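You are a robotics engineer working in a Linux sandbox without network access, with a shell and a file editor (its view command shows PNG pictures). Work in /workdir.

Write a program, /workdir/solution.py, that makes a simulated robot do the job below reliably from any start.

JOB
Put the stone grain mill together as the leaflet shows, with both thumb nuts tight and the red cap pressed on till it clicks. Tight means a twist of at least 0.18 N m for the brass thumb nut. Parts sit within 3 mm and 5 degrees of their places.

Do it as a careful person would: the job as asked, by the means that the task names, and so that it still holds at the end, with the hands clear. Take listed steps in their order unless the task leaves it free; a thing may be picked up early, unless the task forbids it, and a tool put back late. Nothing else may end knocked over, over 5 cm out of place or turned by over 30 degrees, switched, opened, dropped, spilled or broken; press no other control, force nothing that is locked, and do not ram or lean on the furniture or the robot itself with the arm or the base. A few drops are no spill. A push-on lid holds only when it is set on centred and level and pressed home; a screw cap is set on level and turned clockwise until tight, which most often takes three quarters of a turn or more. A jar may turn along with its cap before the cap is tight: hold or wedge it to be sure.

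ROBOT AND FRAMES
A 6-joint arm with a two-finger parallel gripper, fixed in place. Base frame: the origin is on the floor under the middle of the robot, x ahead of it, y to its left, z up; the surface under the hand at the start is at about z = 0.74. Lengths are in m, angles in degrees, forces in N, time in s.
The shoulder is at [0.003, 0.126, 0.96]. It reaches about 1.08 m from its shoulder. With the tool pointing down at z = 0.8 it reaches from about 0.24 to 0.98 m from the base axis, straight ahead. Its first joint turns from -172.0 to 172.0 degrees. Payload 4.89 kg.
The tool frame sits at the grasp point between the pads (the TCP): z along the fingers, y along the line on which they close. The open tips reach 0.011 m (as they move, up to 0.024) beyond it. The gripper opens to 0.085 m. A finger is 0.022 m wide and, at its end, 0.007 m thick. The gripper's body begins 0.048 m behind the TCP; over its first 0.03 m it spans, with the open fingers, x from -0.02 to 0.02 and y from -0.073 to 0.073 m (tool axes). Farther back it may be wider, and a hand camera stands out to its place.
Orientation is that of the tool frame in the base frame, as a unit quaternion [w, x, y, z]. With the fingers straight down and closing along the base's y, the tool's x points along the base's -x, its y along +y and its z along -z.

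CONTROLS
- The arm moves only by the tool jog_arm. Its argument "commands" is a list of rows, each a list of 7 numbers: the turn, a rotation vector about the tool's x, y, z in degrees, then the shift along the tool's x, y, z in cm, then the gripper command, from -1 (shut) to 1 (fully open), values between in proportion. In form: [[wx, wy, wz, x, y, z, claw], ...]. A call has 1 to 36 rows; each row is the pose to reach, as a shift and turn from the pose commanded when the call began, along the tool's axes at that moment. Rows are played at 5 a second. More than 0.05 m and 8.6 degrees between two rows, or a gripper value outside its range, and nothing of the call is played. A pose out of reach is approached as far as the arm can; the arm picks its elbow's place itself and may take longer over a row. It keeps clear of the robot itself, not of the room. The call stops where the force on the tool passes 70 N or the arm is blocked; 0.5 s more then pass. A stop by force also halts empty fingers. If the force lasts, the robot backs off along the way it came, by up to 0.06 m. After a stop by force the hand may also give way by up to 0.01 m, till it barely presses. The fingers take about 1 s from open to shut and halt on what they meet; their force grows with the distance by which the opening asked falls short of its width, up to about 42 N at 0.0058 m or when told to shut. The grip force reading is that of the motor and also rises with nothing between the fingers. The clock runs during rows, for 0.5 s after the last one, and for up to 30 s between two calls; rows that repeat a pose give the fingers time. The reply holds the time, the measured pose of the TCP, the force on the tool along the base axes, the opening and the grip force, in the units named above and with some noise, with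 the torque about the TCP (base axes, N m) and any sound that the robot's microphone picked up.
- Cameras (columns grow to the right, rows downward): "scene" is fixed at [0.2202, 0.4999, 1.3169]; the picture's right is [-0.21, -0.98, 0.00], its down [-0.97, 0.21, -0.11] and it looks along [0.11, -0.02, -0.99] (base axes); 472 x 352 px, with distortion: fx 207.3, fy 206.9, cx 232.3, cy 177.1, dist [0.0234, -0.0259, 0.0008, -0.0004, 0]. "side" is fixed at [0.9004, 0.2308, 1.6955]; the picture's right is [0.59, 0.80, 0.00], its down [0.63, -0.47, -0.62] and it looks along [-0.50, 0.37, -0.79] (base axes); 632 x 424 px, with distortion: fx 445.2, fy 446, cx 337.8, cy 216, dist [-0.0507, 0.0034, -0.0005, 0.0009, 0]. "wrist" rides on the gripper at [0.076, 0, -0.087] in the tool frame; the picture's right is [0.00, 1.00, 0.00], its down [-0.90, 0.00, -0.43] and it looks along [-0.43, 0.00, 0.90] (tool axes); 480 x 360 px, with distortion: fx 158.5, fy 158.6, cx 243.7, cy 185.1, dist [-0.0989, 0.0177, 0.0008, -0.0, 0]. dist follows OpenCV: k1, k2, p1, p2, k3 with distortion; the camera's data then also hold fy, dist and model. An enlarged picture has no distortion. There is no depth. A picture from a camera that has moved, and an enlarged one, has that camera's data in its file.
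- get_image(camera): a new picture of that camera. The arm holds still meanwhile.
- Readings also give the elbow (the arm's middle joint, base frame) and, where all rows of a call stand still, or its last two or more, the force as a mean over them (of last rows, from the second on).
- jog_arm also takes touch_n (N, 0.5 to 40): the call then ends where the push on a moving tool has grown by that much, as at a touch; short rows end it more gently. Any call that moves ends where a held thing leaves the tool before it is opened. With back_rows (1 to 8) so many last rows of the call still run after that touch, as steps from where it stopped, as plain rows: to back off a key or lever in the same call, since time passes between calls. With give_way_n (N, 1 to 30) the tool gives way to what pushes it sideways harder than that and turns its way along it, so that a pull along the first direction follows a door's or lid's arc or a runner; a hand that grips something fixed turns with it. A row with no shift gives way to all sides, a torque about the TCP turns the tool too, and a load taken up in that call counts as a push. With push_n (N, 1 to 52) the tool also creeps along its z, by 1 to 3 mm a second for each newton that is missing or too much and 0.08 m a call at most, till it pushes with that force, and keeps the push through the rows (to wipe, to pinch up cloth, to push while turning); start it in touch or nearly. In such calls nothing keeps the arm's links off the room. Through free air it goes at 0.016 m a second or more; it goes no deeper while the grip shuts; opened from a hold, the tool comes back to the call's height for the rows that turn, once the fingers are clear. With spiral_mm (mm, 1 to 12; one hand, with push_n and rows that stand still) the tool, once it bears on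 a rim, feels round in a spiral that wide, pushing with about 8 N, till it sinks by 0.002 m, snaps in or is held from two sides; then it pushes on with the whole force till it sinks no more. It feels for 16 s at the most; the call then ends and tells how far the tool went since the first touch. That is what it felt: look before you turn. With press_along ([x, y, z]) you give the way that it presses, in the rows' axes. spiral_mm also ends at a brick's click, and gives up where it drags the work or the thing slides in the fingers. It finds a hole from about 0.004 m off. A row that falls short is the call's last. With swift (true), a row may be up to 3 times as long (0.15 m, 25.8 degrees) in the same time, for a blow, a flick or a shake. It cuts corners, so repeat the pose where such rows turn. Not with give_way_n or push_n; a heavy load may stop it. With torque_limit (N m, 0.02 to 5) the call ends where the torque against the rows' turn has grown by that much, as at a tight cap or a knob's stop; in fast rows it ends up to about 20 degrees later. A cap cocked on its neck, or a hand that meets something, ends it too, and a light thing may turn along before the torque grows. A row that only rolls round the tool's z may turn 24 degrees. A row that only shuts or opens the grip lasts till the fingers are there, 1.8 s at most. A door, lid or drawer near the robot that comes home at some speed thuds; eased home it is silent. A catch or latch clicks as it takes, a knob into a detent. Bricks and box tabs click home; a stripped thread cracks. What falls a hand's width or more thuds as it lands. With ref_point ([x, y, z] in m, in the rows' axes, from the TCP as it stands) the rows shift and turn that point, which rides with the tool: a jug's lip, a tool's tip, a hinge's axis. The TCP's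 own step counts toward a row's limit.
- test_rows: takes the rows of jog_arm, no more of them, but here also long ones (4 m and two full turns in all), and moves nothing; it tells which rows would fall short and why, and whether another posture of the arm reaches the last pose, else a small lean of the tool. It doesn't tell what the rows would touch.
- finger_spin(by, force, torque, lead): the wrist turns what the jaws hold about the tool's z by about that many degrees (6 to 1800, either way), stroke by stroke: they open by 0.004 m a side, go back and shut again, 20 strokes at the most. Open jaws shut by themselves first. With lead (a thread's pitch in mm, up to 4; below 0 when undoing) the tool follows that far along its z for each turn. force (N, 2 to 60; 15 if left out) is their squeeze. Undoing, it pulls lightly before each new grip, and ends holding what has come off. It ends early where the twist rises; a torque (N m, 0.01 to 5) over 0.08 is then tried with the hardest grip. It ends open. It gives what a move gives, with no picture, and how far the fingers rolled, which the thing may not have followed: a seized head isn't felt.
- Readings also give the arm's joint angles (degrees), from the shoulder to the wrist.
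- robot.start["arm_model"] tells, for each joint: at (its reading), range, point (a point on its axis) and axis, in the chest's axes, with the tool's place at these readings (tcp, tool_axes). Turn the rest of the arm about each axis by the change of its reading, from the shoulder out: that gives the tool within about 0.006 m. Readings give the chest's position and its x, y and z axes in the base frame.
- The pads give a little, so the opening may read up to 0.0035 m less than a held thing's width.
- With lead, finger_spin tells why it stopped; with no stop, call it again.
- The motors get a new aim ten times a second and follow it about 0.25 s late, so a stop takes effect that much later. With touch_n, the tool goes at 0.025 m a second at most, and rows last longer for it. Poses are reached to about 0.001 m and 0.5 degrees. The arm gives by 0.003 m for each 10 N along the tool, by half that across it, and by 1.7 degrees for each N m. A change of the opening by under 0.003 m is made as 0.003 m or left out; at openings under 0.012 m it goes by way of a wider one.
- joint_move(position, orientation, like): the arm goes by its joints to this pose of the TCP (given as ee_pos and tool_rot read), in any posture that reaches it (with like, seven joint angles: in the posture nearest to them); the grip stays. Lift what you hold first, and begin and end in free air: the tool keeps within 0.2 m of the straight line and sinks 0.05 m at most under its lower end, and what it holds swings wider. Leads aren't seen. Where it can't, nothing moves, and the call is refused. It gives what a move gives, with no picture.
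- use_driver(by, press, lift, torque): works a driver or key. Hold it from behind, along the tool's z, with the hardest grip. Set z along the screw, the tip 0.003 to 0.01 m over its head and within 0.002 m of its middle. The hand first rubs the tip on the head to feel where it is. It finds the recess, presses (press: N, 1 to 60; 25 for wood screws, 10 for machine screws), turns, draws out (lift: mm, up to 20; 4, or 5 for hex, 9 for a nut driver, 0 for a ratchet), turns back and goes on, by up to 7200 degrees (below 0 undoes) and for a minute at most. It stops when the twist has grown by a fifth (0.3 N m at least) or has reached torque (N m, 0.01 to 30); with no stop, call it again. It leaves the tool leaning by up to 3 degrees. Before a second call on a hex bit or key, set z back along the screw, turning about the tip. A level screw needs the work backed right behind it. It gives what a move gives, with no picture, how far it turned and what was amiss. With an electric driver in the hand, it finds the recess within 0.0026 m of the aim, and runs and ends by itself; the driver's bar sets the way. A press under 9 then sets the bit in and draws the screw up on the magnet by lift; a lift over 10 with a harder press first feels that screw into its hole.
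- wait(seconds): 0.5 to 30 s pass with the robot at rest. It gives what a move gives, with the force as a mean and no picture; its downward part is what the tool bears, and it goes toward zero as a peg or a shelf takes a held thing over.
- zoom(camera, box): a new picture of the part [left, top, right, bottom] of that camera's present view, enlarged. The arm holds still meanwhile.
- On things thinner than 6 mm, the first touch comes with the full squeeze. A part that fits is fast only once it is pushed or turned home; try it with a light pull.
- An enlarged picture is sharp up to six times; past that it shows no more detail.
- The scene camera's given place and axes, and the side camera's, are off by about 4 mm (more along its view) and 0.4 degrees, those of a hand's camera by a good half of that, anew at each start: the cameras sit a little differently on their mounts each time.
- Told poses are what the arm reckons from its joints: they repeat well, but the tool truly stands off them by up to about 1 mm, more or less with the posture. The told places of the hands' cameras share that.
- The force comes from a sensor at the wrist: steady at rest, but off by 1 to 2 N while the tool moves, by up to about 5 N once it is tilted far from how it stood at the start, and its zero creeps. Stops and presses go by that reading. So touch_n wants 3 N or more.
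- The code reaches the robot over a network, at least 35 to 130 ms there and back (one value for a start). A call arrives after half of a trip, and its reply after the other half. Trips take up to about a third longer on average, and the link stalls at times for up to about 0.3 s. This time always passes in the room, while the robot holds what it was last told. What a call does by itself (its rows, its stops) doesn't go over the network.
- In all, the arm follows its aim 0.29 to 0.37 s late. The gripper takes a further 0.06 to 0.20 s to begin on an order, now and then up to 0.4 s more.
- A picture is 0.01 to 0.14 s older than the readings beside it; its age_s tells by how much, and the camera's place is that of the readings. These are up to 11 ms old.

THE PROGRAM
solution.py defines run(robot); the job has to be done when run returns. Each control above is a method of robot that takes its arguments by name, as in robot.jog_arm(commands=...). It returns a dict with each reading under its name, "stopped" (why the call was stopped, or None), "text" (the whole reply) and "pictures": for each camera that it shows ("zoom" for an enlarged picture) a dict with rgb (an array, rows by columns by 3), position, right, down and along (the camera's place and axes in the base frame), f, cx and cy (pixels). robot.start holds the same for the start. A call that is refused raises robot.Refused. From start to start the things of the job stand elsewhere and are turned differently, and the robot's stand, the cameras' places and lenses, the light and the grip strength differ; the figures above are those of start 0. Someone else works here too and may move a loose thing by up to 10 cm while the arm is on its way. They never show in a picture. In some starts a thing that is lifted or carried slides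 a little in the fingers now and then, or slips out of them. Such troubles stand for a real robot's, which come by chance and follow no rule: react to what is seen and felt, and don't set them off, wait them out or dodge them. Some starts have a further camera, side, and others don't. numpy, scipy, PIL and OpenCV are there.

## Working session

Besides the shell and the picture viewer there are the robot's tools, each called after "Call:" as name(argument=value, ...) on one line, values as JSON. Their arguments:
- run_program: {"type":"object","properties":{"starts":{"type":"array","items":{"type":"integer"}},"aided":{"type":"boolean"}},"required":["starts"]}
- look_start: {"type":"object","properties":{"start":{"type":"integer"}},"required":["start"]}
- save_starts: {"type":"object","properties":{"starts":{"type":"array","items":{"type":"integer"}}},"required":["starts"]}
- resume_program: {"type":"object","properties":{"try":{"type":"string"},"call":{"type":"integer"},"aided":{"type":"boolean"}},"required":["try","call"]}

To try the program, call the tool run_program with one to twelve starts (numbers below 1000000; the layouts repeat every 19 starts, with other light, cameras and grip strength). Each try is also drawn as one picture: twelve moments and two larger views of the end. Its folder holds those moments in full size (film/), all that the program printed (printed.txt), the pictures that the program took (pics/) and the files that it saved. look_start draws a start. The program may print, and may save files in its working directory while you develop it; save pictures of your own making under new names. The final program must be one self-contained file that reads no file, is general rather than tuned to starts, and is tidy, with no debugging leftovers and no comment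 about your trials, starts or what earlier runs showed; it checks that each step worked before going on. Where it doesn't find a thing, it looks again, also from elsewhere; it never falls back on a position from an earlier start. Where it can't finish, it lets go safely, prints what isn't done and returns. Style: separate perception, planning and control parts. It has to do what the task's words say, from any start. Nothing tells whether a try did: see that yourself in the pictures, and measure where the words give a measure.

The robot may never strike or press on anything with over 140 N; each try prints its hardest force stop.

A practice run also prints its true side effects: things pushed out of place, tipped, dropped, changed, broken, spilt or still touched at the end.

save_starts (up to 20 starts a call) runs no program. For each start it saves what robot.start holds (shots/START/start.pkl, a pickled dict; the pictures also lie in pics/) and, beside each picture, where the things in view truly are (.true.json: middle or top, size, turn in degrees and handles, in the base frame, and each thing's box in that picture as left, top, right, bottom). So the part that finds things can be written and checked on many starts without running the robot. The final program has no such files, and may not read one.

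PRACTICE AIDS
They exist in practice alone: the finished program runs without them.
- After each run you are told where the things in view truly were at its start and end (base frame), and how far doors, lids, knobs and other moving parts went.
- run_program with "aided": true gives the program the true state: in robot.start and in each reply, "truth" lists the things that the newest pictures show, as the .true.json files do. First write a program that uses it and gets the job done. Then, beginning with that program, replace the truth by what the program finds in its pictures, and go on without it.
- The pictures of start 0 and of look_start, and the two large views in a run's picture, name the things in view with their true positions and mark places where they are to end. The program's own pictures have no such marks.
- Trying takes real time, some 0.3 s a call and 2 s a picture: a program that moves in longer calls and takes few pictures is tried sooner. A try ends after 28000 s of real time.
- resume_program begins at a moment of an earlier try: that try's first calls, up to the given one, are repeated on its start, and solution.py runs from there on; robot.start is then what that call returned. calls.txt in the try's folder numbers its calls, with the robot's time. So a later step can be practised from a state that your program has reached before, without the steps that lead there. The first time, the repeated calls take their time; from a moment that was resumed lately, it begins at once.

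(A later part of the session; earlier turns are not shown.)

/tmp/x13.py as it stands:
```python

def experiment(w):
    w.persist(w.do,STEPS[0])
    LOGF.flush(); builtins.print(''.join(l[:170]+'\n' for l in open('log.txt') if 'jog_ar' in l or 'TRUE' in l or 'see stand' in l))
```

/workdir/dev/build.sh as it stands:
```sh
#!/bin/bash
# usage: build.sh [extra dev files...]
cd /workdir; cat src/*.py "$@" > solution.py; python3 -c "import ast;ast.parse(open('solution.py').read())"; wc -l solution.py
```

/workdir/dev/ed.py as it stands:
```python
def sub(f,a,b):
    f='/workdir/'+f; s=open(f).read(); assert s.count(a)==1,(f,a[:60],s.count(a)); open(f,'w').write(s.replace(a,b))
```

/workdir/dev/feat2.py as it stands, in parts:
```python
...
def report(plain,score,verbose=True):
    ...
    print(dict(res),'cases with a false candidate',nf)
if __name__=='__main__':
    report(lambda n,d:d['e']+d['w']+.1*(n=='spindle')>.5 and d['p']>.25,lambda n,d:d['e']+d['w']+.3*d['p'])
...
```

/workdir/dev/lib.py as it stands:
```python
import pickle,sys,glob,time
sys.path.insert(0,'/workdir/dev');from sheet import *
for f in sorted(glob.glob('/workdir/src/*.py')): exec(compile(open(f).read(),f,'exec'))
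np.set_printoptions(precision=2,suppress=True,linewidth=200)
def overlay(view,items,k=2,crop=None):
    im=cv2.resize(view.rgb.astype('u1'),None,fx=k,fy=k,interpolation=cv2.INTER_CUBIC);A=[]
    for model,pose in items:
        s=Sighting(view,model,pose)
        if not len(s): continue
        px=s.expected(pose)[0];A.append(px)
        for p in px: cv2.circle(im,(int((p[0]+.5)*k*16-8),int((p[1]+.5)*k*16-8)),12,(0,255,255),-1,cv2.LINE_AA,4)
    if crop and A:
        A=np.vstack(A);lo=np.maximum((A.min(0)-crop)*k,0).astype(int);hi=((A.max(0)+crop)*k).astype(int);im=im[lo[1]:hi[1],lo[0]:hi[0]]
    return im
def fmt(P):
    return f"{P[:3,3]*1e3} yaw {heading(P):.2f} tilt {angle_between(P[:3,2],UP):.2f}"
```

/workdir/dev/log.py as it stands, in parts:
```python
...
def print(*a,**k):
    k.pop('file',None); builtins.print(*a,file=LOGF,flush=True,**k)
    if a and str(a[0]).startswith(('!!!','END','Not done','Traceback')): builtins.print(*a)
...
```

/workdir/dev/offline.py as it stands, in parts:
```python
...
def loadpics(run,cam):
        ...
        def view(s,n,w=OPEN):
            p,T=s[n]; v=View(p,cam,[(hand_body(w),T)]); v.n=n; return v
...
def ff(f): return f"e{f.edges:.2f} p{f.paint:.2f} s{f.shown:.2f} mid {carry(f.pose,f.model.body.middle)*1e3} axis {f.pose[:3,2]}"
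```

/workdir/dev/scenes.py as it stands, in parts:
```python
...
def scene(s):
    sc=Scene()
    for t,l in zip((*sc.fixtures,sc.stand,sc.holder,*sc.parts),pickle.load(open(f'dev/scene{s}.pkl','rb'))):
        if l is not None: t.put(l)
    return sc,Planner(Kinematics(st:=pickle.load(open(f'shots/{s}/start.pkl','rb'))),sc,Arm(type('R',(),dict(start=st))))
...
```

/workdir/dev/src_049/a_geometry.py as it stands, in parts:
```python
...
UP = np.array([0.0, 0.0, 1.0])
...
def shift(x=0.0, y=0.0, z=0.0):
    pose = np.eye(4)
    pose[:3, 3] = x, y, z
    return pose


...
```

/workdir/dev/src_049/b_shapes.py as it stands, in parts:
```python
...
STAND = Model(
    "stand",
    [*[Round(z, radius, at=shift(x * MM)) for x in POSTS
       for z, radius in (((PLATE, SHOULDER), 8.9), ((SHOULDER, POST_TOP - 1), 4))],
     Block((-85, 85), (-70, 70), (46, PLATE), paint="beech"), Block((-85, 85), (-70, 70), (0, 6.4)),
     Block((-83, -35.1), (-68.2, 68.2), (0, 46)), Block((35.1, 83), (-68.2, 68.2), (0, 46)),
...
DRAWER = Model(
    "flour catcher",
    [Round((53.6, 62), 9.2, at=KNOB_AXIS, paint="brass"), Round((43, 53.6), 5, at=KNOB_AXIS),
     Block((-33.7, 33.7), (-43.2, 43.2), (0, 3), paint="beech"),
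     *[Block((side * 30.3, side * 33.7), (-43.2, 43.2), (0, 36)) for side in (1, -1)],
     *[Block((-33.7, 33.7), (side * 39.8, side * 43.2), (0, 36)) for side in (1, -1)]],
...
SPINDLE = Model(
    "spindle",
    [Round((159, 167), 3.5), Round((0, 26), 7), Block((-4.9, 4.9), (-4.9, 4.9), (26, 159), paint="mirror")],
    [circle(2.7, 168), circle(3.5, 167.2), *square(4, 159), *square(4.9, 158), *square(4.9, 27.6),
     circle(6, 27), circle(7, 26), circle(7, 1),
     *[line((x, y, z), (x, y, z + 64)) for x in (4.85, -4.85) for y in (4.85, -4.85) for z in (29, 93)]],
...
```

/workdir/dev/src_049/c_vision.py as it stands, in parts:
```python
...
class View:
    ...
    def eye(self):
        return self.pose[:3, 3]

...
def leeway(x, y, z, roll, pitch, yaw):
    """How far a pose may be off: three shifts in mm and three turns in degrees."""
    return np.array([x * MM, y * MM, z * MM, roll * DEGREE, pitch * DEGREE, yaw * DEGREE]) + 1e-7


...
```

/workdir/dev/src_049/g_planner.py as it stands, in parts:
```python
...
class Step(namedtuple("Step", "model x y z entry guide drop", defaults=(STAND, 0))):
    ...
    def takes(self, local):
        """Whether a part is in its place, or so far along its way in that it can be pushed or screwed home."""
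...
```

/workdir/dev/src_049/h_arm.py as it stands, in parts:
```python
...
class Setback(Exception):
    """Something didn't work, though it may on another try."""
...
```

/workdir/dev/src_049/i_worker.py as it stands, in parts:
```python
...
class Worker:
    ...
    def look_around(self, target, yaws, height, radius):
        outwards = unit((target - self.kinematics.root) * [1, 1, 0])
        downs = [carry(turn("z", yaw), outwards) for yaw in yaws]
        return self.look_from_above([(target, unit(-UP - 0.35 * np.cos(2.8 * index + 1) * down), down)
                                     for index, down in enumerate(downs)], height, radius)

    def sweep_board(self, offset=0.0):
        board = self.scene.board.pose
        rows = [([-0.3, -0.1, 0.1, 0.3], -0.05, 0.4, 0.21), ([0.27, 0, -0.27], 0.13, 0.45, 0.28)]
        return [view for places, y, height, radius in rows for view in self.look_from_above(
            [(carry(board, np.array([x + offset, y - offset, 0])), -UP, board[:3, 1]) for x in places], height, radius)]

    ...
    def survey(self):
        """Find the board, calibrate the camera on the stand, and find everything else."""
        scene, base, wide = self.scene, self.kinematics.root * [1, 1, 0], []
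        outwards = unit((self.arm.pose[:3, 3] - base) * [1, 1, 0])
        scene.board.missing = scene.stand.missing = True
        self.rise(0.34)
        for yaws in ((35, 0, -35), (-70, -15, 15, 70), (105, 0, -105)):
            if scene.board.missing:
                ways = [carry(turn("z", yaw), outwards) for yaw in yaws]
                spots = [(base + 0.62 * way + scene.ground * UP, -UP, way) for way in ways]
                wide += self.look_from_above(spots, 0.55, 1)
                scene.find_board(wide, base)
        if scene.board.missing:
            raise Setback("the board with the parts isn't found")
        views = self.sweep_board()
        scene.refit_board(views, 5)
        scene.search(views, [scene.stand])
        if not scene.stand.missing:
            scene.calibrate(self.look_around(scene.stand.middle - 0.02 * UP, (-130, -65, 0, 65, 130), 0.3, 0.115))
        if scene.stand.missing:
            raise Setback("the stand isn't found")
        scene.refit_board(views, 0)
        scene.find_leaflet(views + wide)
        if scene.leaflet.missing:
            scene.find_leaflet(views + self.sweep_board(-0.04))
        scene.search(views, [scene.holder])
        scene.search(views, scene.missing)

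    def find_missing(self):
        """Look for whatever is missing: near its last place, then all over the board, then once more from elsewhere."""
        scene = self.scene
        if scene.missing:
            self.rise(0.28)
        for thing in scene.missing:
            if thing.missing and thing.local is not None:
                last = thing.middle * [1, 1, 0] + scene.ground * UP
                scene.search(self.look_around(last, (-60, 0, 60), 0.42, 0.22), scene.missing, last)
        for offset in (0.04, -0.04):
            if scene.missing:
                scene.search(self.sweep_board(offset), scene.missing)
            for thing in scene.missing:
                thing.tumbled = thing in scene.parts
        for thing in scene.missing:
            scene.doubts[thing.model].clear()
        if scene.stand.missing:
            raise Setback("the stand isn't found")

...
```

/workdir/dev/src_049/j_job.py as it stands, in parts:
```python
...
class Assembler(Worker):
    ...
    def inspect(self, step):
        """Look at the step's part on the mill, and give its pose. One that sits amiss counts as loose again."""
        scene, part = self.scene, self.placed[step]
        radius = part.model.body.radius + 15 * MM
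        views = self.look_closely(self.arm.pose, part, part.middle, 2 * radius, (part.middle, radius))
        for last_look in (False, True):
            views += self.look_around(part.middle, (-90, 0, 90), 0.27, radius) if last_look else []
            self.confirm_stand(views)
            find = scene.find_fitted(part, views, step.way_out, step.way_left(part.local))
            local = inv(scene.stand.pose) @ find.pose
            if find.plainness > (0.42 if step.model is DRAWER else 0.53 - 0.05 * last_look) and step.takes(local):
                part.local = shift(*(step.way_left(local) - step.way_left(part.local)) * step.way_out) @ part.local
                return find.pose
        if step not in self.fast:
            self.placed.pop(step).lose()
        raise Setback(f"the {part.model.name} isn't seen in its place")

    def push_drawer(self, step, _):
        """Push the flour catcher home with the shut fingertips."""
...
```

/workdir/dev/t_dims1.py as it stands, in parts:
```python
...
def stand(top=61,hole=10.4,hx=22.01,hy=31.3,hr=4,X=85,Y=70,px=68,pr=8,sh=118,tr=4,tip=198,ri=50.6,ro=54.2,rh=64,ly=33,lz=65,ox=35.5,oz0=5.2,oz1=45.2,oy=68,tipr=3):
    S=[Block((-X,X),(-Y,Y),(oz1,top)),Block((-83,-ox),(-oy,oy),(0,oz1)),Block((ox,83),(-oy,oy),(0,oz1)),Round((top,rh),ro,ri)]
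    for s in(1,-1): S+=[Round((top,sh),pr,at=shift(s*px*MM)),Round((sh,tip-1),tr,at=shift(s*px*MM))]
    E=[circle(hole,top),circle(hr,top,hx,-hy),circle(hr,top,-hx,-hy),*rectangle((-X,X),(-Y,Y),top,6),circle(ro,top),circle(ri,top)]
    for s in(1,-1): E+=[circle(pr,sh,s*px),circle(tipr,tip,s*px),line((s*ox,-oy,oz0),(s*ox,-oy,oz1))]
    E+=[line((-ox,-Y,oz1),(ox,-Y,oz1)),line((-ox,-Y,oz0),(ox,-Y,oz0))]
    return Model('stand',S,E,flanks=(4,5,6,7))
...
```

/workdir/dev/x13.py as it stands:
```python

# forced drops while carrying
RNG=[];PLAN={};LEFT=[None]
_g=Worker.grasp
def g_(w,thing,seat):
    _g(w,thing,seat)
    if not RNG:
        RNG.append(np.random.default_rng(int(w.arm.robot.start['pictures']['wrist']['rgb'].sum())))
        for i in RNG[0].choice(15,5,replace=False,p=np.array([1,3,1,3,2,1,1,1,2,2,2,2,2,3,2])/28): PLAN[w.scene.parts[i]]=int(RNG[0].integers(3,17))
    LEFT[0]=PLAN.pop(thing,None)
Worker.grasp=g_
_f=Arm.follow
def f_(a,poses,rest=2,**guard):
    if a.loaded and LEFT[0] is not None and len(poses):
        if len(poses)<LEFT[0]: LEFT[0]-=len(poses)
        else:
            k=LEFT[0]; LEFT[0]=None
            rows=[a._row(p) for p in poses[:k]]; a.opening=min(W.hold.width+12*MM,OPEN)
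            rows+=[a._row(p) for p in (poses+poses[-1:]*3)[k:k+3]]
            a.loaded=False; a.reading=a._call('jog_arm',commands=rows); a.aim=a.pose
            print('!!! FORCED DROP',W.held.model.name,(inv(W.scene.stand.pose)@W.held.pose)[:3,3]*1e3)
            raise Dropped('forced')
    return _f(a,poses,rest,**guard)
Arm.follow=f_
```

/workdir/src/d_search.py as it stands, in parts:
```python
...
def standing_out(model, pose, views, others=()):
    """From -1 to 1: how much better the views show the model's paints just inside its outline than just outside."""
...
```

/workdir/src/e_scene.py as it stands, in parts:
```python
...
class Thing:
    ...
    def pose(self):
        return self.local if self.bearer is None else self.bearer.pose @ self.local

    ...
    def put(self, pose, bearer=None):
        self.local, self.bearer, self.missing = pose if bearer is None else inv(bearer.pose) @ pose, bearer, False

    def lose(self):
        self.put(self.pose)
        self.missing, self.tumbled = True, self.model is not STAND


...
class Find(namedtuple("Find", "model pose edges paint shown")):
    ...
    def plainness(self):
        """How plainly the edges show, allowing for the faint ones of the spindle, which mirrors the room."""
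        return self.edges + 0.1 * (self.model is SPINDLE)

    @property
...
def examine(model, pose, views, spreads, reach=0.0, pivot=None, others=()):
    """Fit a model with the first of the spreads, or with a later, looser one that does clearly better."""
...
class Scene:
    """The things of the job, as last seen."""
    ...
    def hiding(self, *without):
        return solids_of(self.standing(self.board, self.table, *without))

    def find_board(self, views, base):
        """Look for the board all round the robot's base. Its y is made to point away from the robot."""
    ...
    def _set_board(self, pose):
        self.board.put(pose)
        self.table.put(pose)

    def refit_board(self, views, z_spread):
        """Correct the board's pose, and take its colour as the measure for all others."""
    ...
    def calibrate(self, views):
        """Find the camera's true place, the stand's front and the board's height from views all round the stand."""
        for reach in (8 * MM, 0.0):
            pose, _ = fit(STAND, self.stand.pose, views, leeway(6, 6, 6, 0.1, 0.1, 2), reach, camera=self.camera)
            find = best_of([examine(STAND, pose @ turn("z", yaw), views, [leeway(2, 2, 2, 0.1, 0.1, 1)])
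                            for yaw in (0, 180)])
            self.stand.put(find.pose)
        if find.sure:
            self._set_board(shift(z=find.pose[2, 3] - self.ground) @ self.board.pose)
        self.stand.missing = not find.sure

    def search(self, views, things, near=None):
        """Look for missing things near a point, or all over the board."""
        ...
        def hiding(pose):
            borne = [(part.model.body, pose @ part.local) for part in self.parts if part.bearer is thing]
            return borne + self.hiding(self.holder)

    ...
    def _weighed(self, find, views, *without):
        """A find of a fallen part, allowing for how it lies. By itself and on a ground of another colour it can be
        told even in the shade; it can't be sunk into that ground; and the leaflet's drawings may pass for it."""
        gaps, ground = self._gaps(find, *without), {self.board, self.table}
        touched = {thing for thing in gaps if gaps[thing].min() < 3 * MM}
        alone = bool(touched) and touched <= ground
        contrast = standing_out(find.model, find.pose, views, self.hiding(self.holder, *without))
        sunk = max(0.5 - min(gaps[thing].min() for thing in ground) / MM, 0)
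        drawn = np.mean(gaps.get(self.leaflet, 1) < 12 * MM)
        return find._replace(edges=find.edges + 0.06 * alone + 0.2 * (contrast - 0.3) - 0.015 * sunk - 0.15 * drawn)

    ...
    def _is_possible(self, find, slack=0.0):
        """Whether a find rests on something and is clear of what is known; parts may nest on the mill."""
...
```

```bash
cd /workdir && cat > /tmp/f3.py <<'EOF'
exec(open('/workdir/dev/feat2.py').read().split("if __name__")[0])
def sunk(d): return max(0,.5-min([d['gaps'][k][0] for k in('board','table') if k in d['gaps']] or [1])*1e3)
for lo in (-1,0,.1,.15,.2,.3):
    for a,b in ((.2,.3),(.25,.3),(.2,.25)):
        E=lambda n,d:d['e']+d['w']+a*(max(d['inner']-d['halo'],lo)-b)-.015*sunk(d)
        print(lo,a,b,end=' ');report(lambda n,d:E(n,d)+.1*(n=='spindle')>.5 and d['p']>.25,lambda n,d:E(n,d)+.3*d['p'],False)
EOF
python3 /tmp/f3.py; cat /tmp/c0.txt /tmp/c1.txt | grep "HELD | now True" | sed 's/.*start\([0-9]*\) [0-9]* //' | awk '{for(i=1;i<=NF;i++) if($i ~ /->/){split($i,a,"->"); if(a[2]<0.6) print}}'
```

```text
-1 0.2 0.3 {'good': 157, 'none': 5, 'near': 6, 'FALSE': 3} cases with a false candidate 32
-1 0.25 0.3 {'good': 156, 'none': 5, 'near': 6, 'FALSE': 4} cases with a false candidate 30
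-1 0.2 0.25 {'good': 157, 'none': 4, 'near': 6, 'FALSE': 4} cases with a false candidate 38
0 0.2 0.3 {'good': 157, 'none': 5, 'near': 6, 'FALSE': 3} cases with a false candidate 32
0 0.25 0.3 {'good': 156, 'none': 5, 'near': 6, 'FALSE': 4} cases with a false candidate 30
0 0.2 0.25 {'good': 157, 'none': 4, 'near': 6, 'FALSE': 4} cases with a false candidate 38
0.1 0.2 0.3 {'good': 157, 'none': 5, 'near': 6, 'FALSE': 3} cases with a false candidate 33
0.1 0.25 0.3 {'good': 156, 'none': 5, 'near': 6, 'FALSE': 4} cases with a false candidate 32
0.1 0.2 0.25 {'good': 157, 'none': 3, 'near': 6, 'FALSE': 5} cases with a false candidate 40
0.15 0.2 0.3 {'good': 157, 'none': 4, 'near': 6, 'FALSE': 4} cases with a false candidate 36
0.15 0.25 0.3 {'good': 156, 'none': 5, 'near': 6, 'FALSE': 4} cases with a false candidate 32
0.15 0.2 0.25 {'good': 157, 'none': 3, 'near': 6, 'FALSE': 5} cases with a false candidate 40
0.2 0.2 0.3 {'good': 157, 'none': 4, 'near': 6, 'FALSE': 4} cases with a false candidate 38
0.2 0.25 0.3 {'good': 156, 'none': 4, 'near': 6, 'FALSE': 5} cases with a false candidate 37
0.2 0.2 0.25 {'good': 157, 'none': 3, 'near': 6, 'FALSE': 5} cases with a false candidate 41
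0.3 0.2 0.3 {'good': 157, 'near': 7, 'none': 2, 'FALSE': 5} cases with a false candidate 45
0.3 0.25 0.3 {'good': 157, 'near': 7, 'none': 2, 'FALSE': 5} cases with a false candidate 45
0.3 0.2 0.25 {'good': 157, 'near': 7, 'none': 2, 'FALSE': 5} cases with a false candidate 49
spindle HELD | now True e0.53->0.45 p0.73 c0.34 ['board', 'table', 'crank']
spindle HELD | now True e0.58->0.52 p0.94 c-0.02 ['holder']
spindle HELD | now True e0.56->0.57 p0.98 c0.03 ['board']
crank HELD | now True e0.56->0.51 p0.58 c0.06 ['board', 'table', 'holder']
spindle HELD | now True e0.51->0.46 p0.86 c0.06 ['stand']
bronze bush HELD | now True e0.66->0.59 p0.54 c-0.06 ['stand']
spindle HELD | now True e0.57->0.55 p0.47 c0.18 ['board', 'stand', 'holder']
```

```bash
cd /workdir && cat > /tmp/p2.py <<'EOF'
exec(open('/workdir/dev/ed.py').read())
sub('src/e_scene.py','''        contrast = standing_out(find.model, find.pose, views, self.hiding(self.holder, *without))
''','''        contrast = max(standing_out(find.model, find.pose, views, self.hiding(self.holder, *without)), 0.1)
''')
sub('src/e_scene.py','''        """How plainly the edges show, allowing for the faint ones of the spindle, which mirrors the room."""
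        return self.edges + 0.1 * (self.model is SPINDLE)
''','''        """How plainly the edges show, allowing for faint ones: the spindle mirrors the room, the stand is all wood."""
        return self.edges + {SPINDLE: 0.1, STAND: 0.07}.get(self.model, 0)
''')
sub('src/e_scene.py','''        if find.sure:
            self._set_board(shift(z=find.pose[2, 3] - self.ground) @ self.board.pose)
        self.stand.missing = not find.sure
''','''        self.stand.missing = not (find.sure and find.edges > 0.48)
        if not self.stand.missing:
            self._set_board(shift(z=find.pose[2, 3] - self.ground) @ self.board.pose)
''')
sub('src/i_worker.py','''        views = self.sweep_board()
        scene.refit_board(views, 5)
        scene.search(views, [scene.stand])
        if not scene.stand.missing:
            scene.calibrate(self.look_around(scene.stand.middle - 0.02 * UP, (-130, -65, 0, 65, 130), 0.3, 0.115))
        if scene.stand.missing:
            raise Setback("the stand isn't found")
''','''        for offset in (0, -0.04, 0.04):
            views = self.sweep_board(offset)
            scene.refit_board(views, 5)
            scene.search(views, [scene.stand])
            if not scene.stand.missing:
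                scene.calibrate(self.look_around(scene.stand.middle - 0.02 * UP, (-130, -65, 0, 65, 130), 0.3, 0.115))
            if not scene.stand.missing:
                break
        else:
            raise Setback("the stand isn't found")
''')
sub('src/i_worker.py','''    def sweep_board(self, offset=0.0):''','''    def sweep_board(self, offset):''')
sub('src/i_worker.py','''        """Look for whatever is missing: near its last place, then all over the board, then once more from elsewhere."""
''','''        """Look for whatever is missing: near its last place, unless such places have misled twice,
        then all over the board, then once more from elsewhere."""
''')
sub('src/i_worker.py','''            if thing.missing and thing.local is not None:
''','''            if thing.missing and thing.local is not None and len(scene.doubts[thing.model]) < 2:
''')
sub('src/j_job.py','''            if find.plainness > (0.42 if step.model is DRAWER else 0.53 - 0.05 * last_look) and step.takes(local):
''','''            seen = find.plainness > (0.42 if step.model is DRAWER else 0.53 - 0.05 * last_look)
            if seen and step.takes(local):
''')
sub('src/j_job.py','''            self.placed.pop(step).lose()
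''','''            self.placed.pop(step).lose()
            if seen:
                part.put(find.pose)
''')
EOF
python3 /tmp/p2.py && dev/build.sh && awk 'length>120' src/*.py; grep -n "sweep_board" src/*.py; cat > dev/t211.py <<'EOF'
exec(open('/workdir/dev/offline.py').read())
for run in sys.argv[1:]:
    sc=Scene(); P=loadpics(run,sc.camera); ns=sorted(P)
    sc.board.missing=True
    sc.find_board([P.view(n) for n in ns[:3]],np.array([0,0.126,0]))
    views=[P.view(n) for n in ns[3:10]]
    sc.refit_board(views,5)
    _f=sc._finds
    def f(*a):
        r=_f(*a); print(run,[f"e{x.edges:.2f} p{x.paint:.2f} s{x.shown:.2f}" for x in sorted(r,key=lambda x:-x.score)]); return r
    sc._finds=f
    sc.search(views,[sc.stand]); print(sc.stand.missing,fmt(sc.stand.pose))
    k=30 if run.endswith('1019') else 10
    sc.calibrate([P.view(n) for n in ns[k:k+5]]); x=examine(STAND,sc.stand.pose,[P.view(n) for n in ns[k:k+5]],[leeway(1,1,1,.1,.1,1)]); print('  cal',sc.stand.missing,ff(x))
EOF
python3 dev/t211.py 050_start1019 050_start1020 050_start1021 050_start1022 050_start1023 050_start1024
```

```text
2502 solution.py
src/i_worker.py:97:    def sweep_board(self, offset):
src/i_worker.py:128:            views = self.sweep_board(offset)
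src/i_worker.py:140:            scene.find_leaflet(views + self.sweep_board(-0.04))
src/i_worker.py:156:                scene.search(self.sweep_board(offset), scene.missing)
050_start1019 ['e0.55 p0.79 s1.08', 'e0.49 p0.80 s1.08', 'e0.38 p0.77 s0.99', 'e0.37 p0.75 s1.08', 'e0.34 p0.80 s0.99']
False [264.04 787.92 749.35] yaw -6.78 tilt 0.98
  cal False e0.70 p0.84 s0.96 mid [267.35 788.59 850.37] axis [-0. -0.  1.]
050_start1020 ['e0.68 p0.76 s1.15', 'e0.65 p0.76 s1.14', 'e0.37 p0.72 s1.14', 'e0.37 p0.73 s1.15', 'e0.36 p0.71 s1.12']
False [334.68 533.14 748.07] yaw -177.74 tilt 0.18
  cal False e0.73 p0.76 s1.11 mid [331.57 534.15 850.38] axis [0. 0. 1.]
050_start1021 ['enan p0.00 s0.00', 'enan p0.00 s0.00', 'enan p0.00 s0.00', 'enan p0.00 s0.00', 'enan p0.00 s0.00']
numpy/_core/fromnumeric.py:3860: RuntimeWarning: Mean of empty slice.
  return _methods._mean(a, axis=axis, dtype=dtype,
numpy/_core/_methods.py:136: RuntimeWarning: invalid value encountered in divide
  ret = um.true_divide(
Traceback (most recent call last):
  File "/workdir/dev/t211.py", line 12, in <module>
    sc.search(views,[sc.stand]); print(sc.stand.missing,fmt(sc.stand.pose))
                                                        ~~~^^^^^^^^^^^^^^^
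  File "<string>", line 16, in fmt
TypeError: 'NoneType' object is not subscriptable
```

```bash
cd /workdir && cat > dev/t212.py <<'EOF'
exec(open('/workdir/dev/offline.py').read())
for run in sys.argv[1:]:
    sc=Scene(); P=loadpics(run,sc.camera); ns=sorted(P)
    print([(i,n,round(float(P.view(n).eye[2]),2)) for i,n in enumerate(ns[:45])])
EOF
python3 dev/t212.py 050_start1019 050_start1021; head -5 runs/050_start1019/printed.txt runs/050_start1021/printed.txt
```

```text
[(0, 4, 1.3), (1, 6, 1.3), (2, 9, 1.3), (3, 12, 1.15), (4, 14, 1.15), (5, 17, 1.15), (6, 19, 1.15), (7, 22, 1.2), (8, 24, 1.2), (9, 27, 1.2), (10, 33, 1.3), (11, 35, 1.3), (12, 38, 1.3), (13, 41, 1.15), (14, 43, 1.15), (15, 46, 1.15), (16, 48, 1.15), (17, 51, 1.2), (18, 53, 1.2), (19, 56, 1.2), (20, 62, 1.3), (21, 64, 1.3), (22, 67, 1.3), (23, 70, 1.15), (24, 72, 1.15), (25, 74, 1.15), (26, 77, 1.15), (27, 79, 1.2), (28, 81, 1.2), (29, 84, 1.2), (30, 87, 1.13), (31, 89, 1.13), (32, 91, 1.13), (33, 94, 1.13), (34, 96, 1.13), (35, 99, 0.94), (36, 101, 0.91), (37, 102, 0.91), (38, 104, 0.93), (39, 106, 0.9), (40, 113, 0.89), (41, 116, 0.84), (42, 121, 0.9), (43, 122, 0.9), (44, 136, 0.91)]
[(0, 4, 1.3), (1, 6, 1.3), (2, 9, 1.15), (3, 11, 1.15), (4, 14, 1.15), (5, 16, 1.15), (6, 19, 1.2), (7, 22, 1.2), (8, 24, 1.2), (9, 27, 1.13), (10, 29, 1.13), (11, 32, 1.13), (12, 35, 1.13), (13, 37, 1.13), (14, 40, 0.95), (15, 42, 0.92), (16, 43, 0.92), (17, 46, 0.95), (18, 48, 0.91), (19, 55, 0.91), (20, 59, 0.86), (21, 64, 0.92), (22, 65, 0.92), (23, 77, 0.92), (24, 79, 0.92), (25, 80, 0.92), (26, 90, 0.94), (27, 92, 0.94), (28, 93, 0.94), (29, 98, 0.96), (30, 102, 0.96), (31, 103, 0.96), (32, 107, 0.93), (33, 109, 0.93), (34, 112, 0.93), (35, 116, 0.88), (36, 120, 0.96), (37, 121, 0.96), (38, 129, 0.98), (39, 132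, 0.98), (40, 133, 0.98), (41, 137, 0.99), (42, 141, 0.96), (43, 142, 0.96), (44, 146, 0.91)]
==> runs/050_start1019/printed.txt <==
Trying again: the stand isn't found.
Trying again: the stand isn't found.
Trying again: the part has slipped out of the fingers.
Trying again: the casing isn't seen in its place.
Trying again: the casing isn't seen in its place.

==> runs/050_start1021/printed.txt <==
Trying again: the bridge bar isn't where it was.
```

```bash
cd /workdir && cat > dev/t211.py <<'EOF'
exec(open('/workdir/dev/offline.py').read())
run='050_start1019'
for k in (0,10,20):
  for base in ([0,0.126,0],[0.003,0.128,0],[0.01,0.11,0]):
    sc=Scene(); P=loadpics(run,sc.camera); ns=sorted(P)[k:]
    sc.board.missing=True
    sc.find_board([P.view(n) for n in ns[:3]],np.array(base))
    views=[P.view(n) for n in ns[3:10]]
    sc.refit_board(views,5)
    _f=sc._finds
    def f(*a):
        r=_f(*a); print(k,fmt(sc.board.pose),[f"e{x.edges:.2f} {sc._is_possible(x)} {fmt(x.pose)}" for x in sorted(r,key=lambda x:-x.score)[:2]]); return r
    sc._finds=f
    sc.search(views,[sc.stand])
EOF
python3 dev/t211.py
```

```text
0 [327.56 648.23 754.17] yaw -0.01 tilt 0.00 ['e0.55 True [264.04 787.92 749.35] yaw -6.78 tilt 0.98', 'e0.49 True [262.93 789.39 748.49] yaw 173.98 tilt 1.27']
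0 [327.56 648.23 754.17] yaw -0.01 tilt 0.00 ['e0.55 True [264.05 787.92 749.35] yaw -6.78 tilt 0.98', 'e0.49 True [262.93 789.39 748.49] yaw 173.98 tilt 1.26']
0 [327.56 648.23 754.17] yaw -0.01 tilt 0.00 ['e0.55 True [264.05 787.92 749.36] yaw -6.79 tilt 0.98', 'e0.49 True [262.93 789.4  748.49] yaw 173.98 tilt 1.26']
10 [327.49 648.36 754.25] yaw -0.02 tilt 0.00 ['e0.52 True [263.64 788.84 747.83] yaw -5.52 tilt 1.26', 'e0.48 True [262.97 789.74 748.27] yaw 174.08 tilt 1.25']
10 [327.49 648.36 754.25] yaw -0.02 tilt 0.00 ['e0.52 True [263.65 788.84 747.84] yaw -5.52 tilt 1.25', 'e0.48 True [262.97 789.74 748.27] yaw 174.08 tilt 1.25']
10 [327.49 648.36 754.25] yaw -0.02 tilt 0.00 ['e0.52 True [263.64 788.84 747.83] yaw -5.52 tilt 1.26', 'e0.48 True [262.97 789.74 748.27] yaw 174.08 tilt 1.25']
20 [327.4  648.3  754.53] yaw -0.02 tilt 0.00 ['e0.53 True [263.61 788.22 749.11] yaw -6.37 tilt 1.08', 'e0.48 True [262.79 789.93 748.18] yaw 174.05 tilt 1.29']
20 [327.4  648.3  754.53] yaw -0.02 tilt 0.00 ['e0.53 True [263.61 788.22 749.11] yaw -6.37 tilt 1.08', 'e0.48 True [262.78 789.94 748.18] yaw 174.05 tilt 1.29']
20 [327.4  648.3  754.52] yaw -0.02 tilt 0.00 ['e0.53 True [263.6  788.22 749.1 ] yaw -6.37 tilt 1.08', 'e0.44 True [261.32 791.49 749.88] yaw 176.89 tilt 2.29']
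```

```bash
cd /workdir && cp -r src dev/src_051 && dev/build.sh dev/log.py
```

```text
2621 solution.py
```

Call:
run_program(starts=[1019,1022], aided=true)

```text
start 1019: the program ran to its end; ended at 1667 s after 711 calls; force stops 0; side effects: none; picture: runs/051_start1019/film.png
truly, at the start (base frame, m): beech mill stand middle [0.267, 0.788, 0.851], turned -4.0 degrees; bronze bush middle [0.378, 0.648, 0.765], turned 164.0 degrees; flat-sided bed stone middle [-0.025, 0.655, 0.762], turned 0.0 degrees; steel spindle middle [-0.008, 0.77, 0.84], turned 0.0 degrees; white spacer ring middle [-0.009, 0.536, 0.756], turned -106.0 degrees; round runner stone middle [0.09, 0.655, 0.768], turned 0.0 degrees; beech casing middle [0.532, 0.726, 0.781], turned 111.0 degrees; copper hopper middle [0.692, 0.715, 0.778], turned 148.0 degrees; dark bridge bar middle [0.509, 0.56, 0.758], turned -65.0 degrees; black crank middle [0.169, 0.62, 0.764], turned -94.0 degrees; flour catcher middle [0.266, 0.559, 0.77], turned -176.0 degrees; black sleeve middle [0.38, 0.496, 0.777], turned 137.0 degrees; black sleeve middle [0.349, 0.596, 0.777], turned 77.0 degrees; brass thumb nut middle [0.636, 0.524, 0.759], turned 49.0 degrees; brass thumb nut middle [0.686, 0.557, 0.759], turned -1.0 degrees; red spindle cap middle [0.317, 0.653, 0.759], turned 145.0 degrees
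truly, at the end (base frame, m): beech mill stand middle [0.267, 0.788, 0.851], turned -4.0 degrees; bronze bush middle [0.267, 0.788, 0.813], turned 158.0 degrees; flat-sided bed stone middle [0.268, 0.788, 0.824], turned -4.0 degrees; steel spindle middle [0.267, 0.788, 0.89], turned -5.0 degrees; white spacer ring middle [0.267, 0.788, 0.83], turned -48.0 degrees; round runner stone middle [0.267, 0.788, 0.851], turned 176.0 degrees; beech casing middle [0.267, 0.788, 0.843], turned 116.0 degrees; copper hopper middle [0.267, 0.788, 0.892], turned 153.0 degrees; dark bridge bar middle [0.268, 0.788, 0.93], turned 176.0 degrees; black crank middle [0.314, 0.785, 0.969], turned -5.0 degrees; flour catcher middle [0.265, 0.754, 0.778], turned -5.0 degrees; black sleeve middle [0.199, 0.793, 0.899], turned 138.0 degrees; black sleeve middle [0.335, 0.782, 0.899], turned 81.0 degrees; brass thumb nut middle [0.199, 0.793, 0.943], turned 27.0 degrees; brass thumb nut middle [0.335, 0.783, 0.943], turned 0.0 degrees; red spindle cap middle [0.268, 0.789, 0.973], turned 144.0 degrees
!!! SETBACK the part has slipped out of the fingers #462
END real 1264 s, cpu 139, sim 1667 s, calls 711

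start 1022: the program ran to its end; ended at 1747 s after 732 calls; force stops 0; side effects: none; picture: runs/051_start1022/film.png
truly, at the start (base frame, m): beech mill stand middle [0.38, 0.62, 0.851], turned 0.0 degrees; bronze bush middle [0.254, 0.68, 0.765], turned -3.0 degrees; flat-sided bed stone middle [0.025, 0.555, 0.762], turned 0.0 degrees; steel spindle middle [0.042, 0.67, 0.84], turned 0.0 degrees; white spacer ring middle [-0.017, 0.457, 0.756], turned -170.0 degrees; round runner stone middle [0.14, 0.555, 0.768], turned 0.0 degrees; beech casing middle [0.57, 0.645, 0.781], turned 0.0 degrees; copper hopper middle [0.737, 0.63, 0.778], turned 26.0 degrees; dark bridge bar middle [0.532, 0.5, 0.758], turned -178.0 degrees; black crank middle [0.159, 0.676, 0.787], turned -92.0 degrees; flour catcher middle [0.23, 0.397, 0.77], turned -24.0 degrees; black sleeve middle [0.384, 0.517, 0.777], turned 54.0 degrees; black sleeve middle [0.406, 0.419, 0.777], turned 93.0 degrees; brass thumb nut middle [0.534, 0.387, 0.759], turned 135.0 degrees; brass thumb nut middle [0.723, 0.413, 0.759], turned -95.0 degrees; red spindle cap middle [0.35, 0.396, 0.759], turned -143.0 degrees
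truly, at the end (base frame, m): beech mill stand middle [0.38, 0.62, 0.851], turned 0.0 degrees; bronze bush middle [0.38, 0.62, 0.813], turned 3.0 degrees; flat-sided bed stone middle [0.38, 0.62, 0.824], turned 0.0 degrees; steel spindle middle [0.38, 0.62, 0.89], turned -1.0 degrees; white spacer ring middle [0.38, 0.62, 0.83], turned 18.0 degrees; round runner stone middle [0.38, 0.62, 0.851], turned -1.0 degrees; beech casing middle [0.38, 0.621, 0.843], turned 3.0 degrees; copper hopper middle [0.381, 0.622, 0.892], turned 23.0 degrees; dark bridge bar middle [0.38, 0.62, 0.93], turned 180.0 degrees; black crank middle [0.427, 0.618, 0.969], turned -1.0 degrees; flour catcher middle [0.38, 0.586, 0.778], turned 0.0 degrees; black sleeve middle [0.313, 0.62, 0.899], turned 35.0 degrees; black sleeve middle [0.448, 0.619, 0.899], turned 85.0 degrees; brass thumb nut middle [0.312, 0.62, 0.943], turned 104.0 degrees; brass thumb nut middle [0.448, 0.62, 0.943], turned -117.0 degrees; red spindle cap middle [0.381, 0.62, 0.973], turned -146.0 degrees
END real 1386 s, cpu 133, sim 1747 s, calls 732
```

```bash
cd /workdir; grep -n "SETBACK\|find_missing\|found\|MISSING\|INSPECT\|survey\|cam " runs/051_start1019/log.txt runs/051_start1022/log.txt | cut -c1-220
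```

```text
runs/051_start1019/log.txt:1:survey [] #0 t=0
runs/051_start1019/log.txt:2:  cam [-2.69  0.24 -2.49  0.07 -0.38  0.17] stand [267.44 788.07 752.33] yaw -4.3 tilt 0.1 missing []
runs/051_start1019/log.txt:20:  INSPECT flour catcher [ -0.46 -37.62  -0.1    0.04   0.01   0.52]
runs/051_start1019/log.txt:26:  INSPECT flour catcher [-0.21  0.92 -0.01 -0.02 -0.   -0.01]
runs/051_start1019/log.txt:47:  INSPECT bronze bush [ 0.33 -0.05 -0.73  0.24 -0.09 -0.23]
runs/051_start1019/log.txt:71:  INSPECT bed stone [ 0.78 -0.04 -0.76  0.35 -0.07  0.08]
runs/051_start1019/log.txt:94:  INSPECT spindle [ 0.7   0.26  0.08  0.07 -0.09  0.44]
runs/051_start1019/log.txt:114:  INSPECT white ring [ 0.48 -0.09  0.72  1.02 -0.35 -0.45]
runs/051_start1019/log.txt:145:  INSPECT runner stone [ 0.28 -0.47 -1.25 -0.01  0.05  0.47]
runs/051_start1019/log.txt:165:  INSPECT casing [-0.35 -0.7  -0.61 -0.06 -0.05 -0.34]
runs/051_start1019/log.txt:186:  INSPECT hopper [-0.09  0.59 -0.07 -0.1  -0.08 -0.2 ]
runs/051_start1019/log.txt:206:  INSPECT sleeve [ 0.46 -0.27 -0.87 -0.07 -0.03 -0.77]
runs/051_start1019/log.txt:225:  INSPECT sleeve [-0.62  0.18  0.07 -0.09 -0.07 -0.85]
runs/051_start1019/log.txt:245:  INSPECT bridge bar [ 0.49  0.03  0.14 -0.06  0.27 -0.12]
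runs/051_start1019/log.txt:257:!!! SETBACK the part has slipped out of the fingers #462
runs/051_start1019/log.txt:259:find_missing ['thumb nut'] #464
runs/051_start1019/log.txt:260:   thumb nut found [627.48 618.45   6.89] yaw 5.8 tilt 0.1 cpu 20 [([0.636, 0.524, 0.759], 0), ([0.627, 0.618, 0.759], 0)]
runs/051_start1019/log.txt:279:  INSPECT thumb nut [ 0.1   0.04  7.28 -0.22 -0.71 -0.14]
runs/051_start1019/log.txt:287:  INSPECT thumb nut [ 0.36 -0.21  3.03 -0.01 -1.46  0.7 ]
runs/051_start1019/log.txt:295:  INSPECT thumb nut [ 0.33 -0.03  0.22  0.06 -1.22 -0.28]
runs/051_start1019/log.txt:303:  INSPECT thumb nut [-0.21  0.03  0.16  0.06  0.31 -0.04]
runs/051_start1019/log.txt:323:  INSPECT thumb nut [-0.31 -0.04  7.53 -0.06  0.73  0.35]
runs/051_start1019/log.txt:331:  INSPECT thumb nut [-0.11  0.26  4.33  0.57  0.4   0.48]
runs/051_start1019/log.txt:339:  INSPECT thumb nut [-0.1   0.2   1.19  0.39  0.47  0.43]
runs/051_start1019/log.txt:347:  INSPECT thumb nut [-0.11  0.01 -0.21 -0.13  0.73  0.29]
runs/051_start1019/log.txt:381:  INSPECT crank [ 0.09  0.53 -0.04  0.06  2.14 -0.19]
runs/051_start1019/log.txt:403:  INSPECT red cap [ 0.34  0.47 -0.18 -0.25  0.3  -0.11]
runs/051_start1022/log.txt:1:survey [] #0 t=0
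runs/051_start1022/log.txt:2:  cam [ 1.37  1.07 -1.02 -0.27  0.08  0.34] stand [380.02 620.1  752.16] yaw -0.1 tilt 0.1 missing []
runs/051_start1022/log.txt:34:  INSPECT flour catcher [  0.71 -37.51  -0.08   0.03  -0.02   0.06]
runs/051_start1022/log.txt:40:  INSPECT flour catcher [-0.1   0.75 -0.03 -0.04 -0.01  0.21]
runs/051_start1022/log.txt:61:  INSPECT bronze bush [-0.05 -0.29 -0.12 -0.35  0.25  0.16]
runs/051_start1022/log.txt:80:  INSPECT bed stone [ 0.38  0.43 -0.91  0.43 -0.14  0.33]
runs/051_start1022/log.txt:107:  INSPECT spindle [ 0.44  0.29 -0.78 -0.09 -0.07 -1.09]
runs/051_start1022/log.txt:130:  INSPECT white ring [-0.15  0.67 -0.6   0.84  0.34  0.84]
runs/051_start1022/log.txt:162:  INSPECT runner stone [-0.74 -0.09 -0.65 -0.18  0.01 -0.33]
runs/051_start1022/log.txt:183:  INSPECT casing [-1.28 -0.39 -0.17 -0.63  0.22  0.01]
runs/051_start1022/log.txt:213:  INSPECT hopper [ 1.01  1.79 -0.3  -0.26 -0.03  0.91]
runs/051_start1022/log.txt:238:  INSPECT sleeve [ 0.15 -0.52  0.26 -0.03  0.06 -0.49]
runs/051_start1022/log.txt:259:  INSPECT sleeve [ 0.82  0.14 -0.05 -0.22 -0.28 -0.82]
runs/051_start1022/log.txt:280:  INSPECT bridge bar [ 0.53 -0.18  0.19 -0.09  0.44  0.07]
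runs/051_start1022/log.txt:300:  INSPECT thumb nut [-0.15 -0.1   7.69 -0.12  0.39  0.23]
runs/051_start1022/log.txt:308:  INSPECT thumb nut [ 0.07  0.26  4.21  0.4  -0.45  0.05]
runs/051_start1022/log.txt:316:  INSPECT thumb nut [ 0.16  0.04  0.7   0.28 -0.47  0.03]
runs/051_start1022/log.txt:324:  INSPECT thumb nut [-0.05  0.2  -0.15  0.44  0.21 -0.04]
runs/051_start1022/log.txt:332:  INSPECT thumb nut [-0.11 -0.   -0.12 -0.06  0.53  0.18]
runs/051_start1022/log.txt:356:  INSPECT thumb nut [-0.3  -0.05  7.64 -0.4   0.46  0.42]
runs/051_start1022/log.txt:364:  INSPECT thumb nut [-0.13 -0.03  3.75  0.47  0.22  0.13]
runs/051_start1022/log.txt:372:  INSPECT thumb nut [-0.03  0.1   0.9   0.36  0.16 -0.17]
runs/051_start1022/log.txt:380:  INSPECT thumb nut [-0.34  0.12  0.25  0.15  0.91  0.19]
runs/051_start1022/log.txt:388:  INSPECT thumb nut [-0.04  0.21 -0.19  0.66  0.35 -0.3 ]
runs/051_start1022/log.txt:408:  INSPECT crank [-0.03 -0.32  0.38  0.46  1.43 -0.39]
runs/051_start1022/log.txt:439:  INSPECT red cap [ 0.95  0.21 -0.49  0.21  0.55  0.37]
```

View /workdir/runs/051_start1022/film.png

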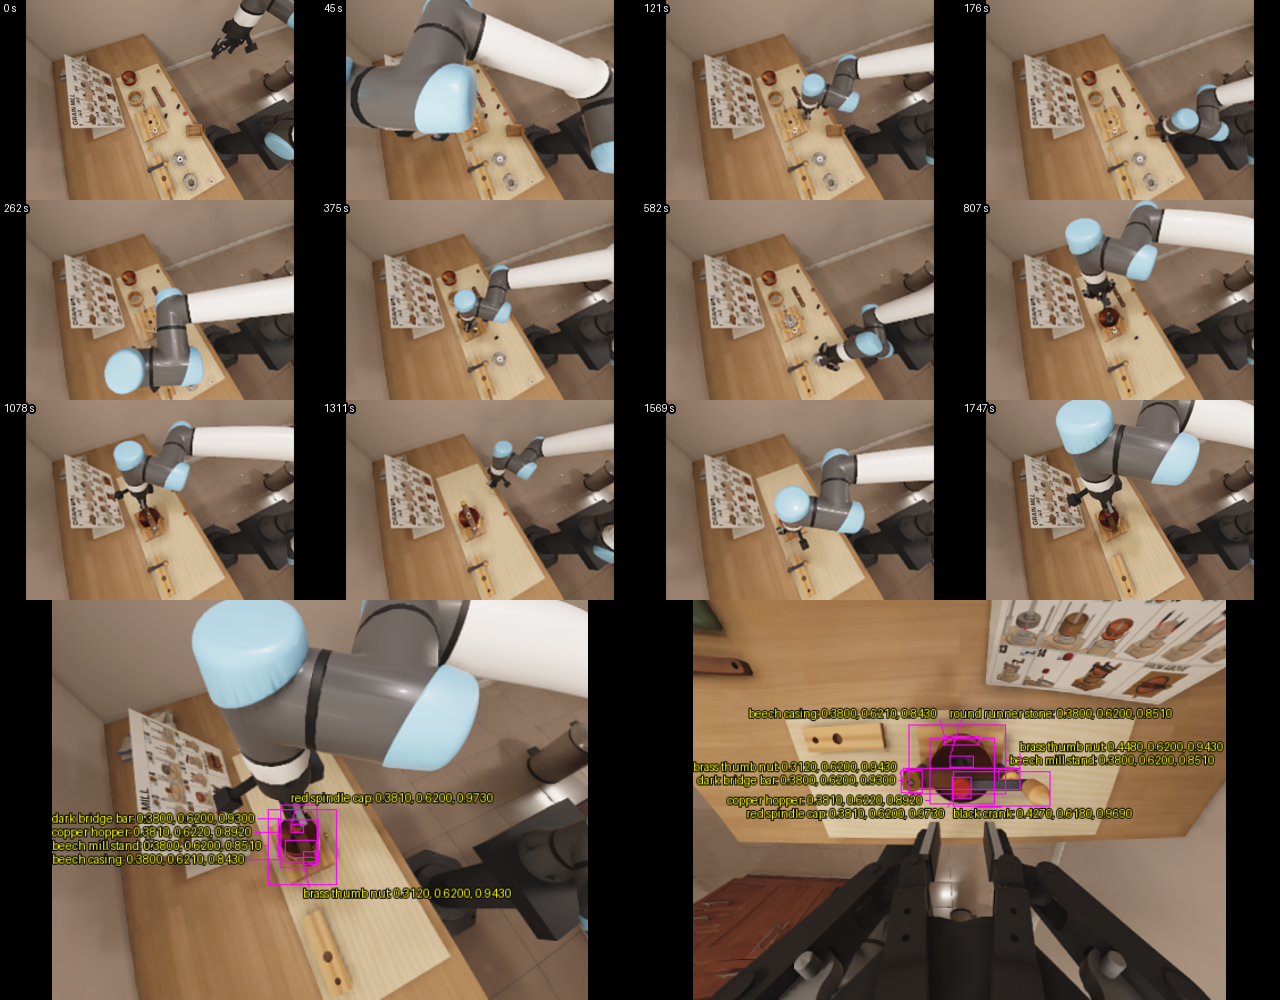

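```bash
cd /workdir && dev/build.sh dev/log.py dev/x13.py
```

```text
2645 solution.py
```

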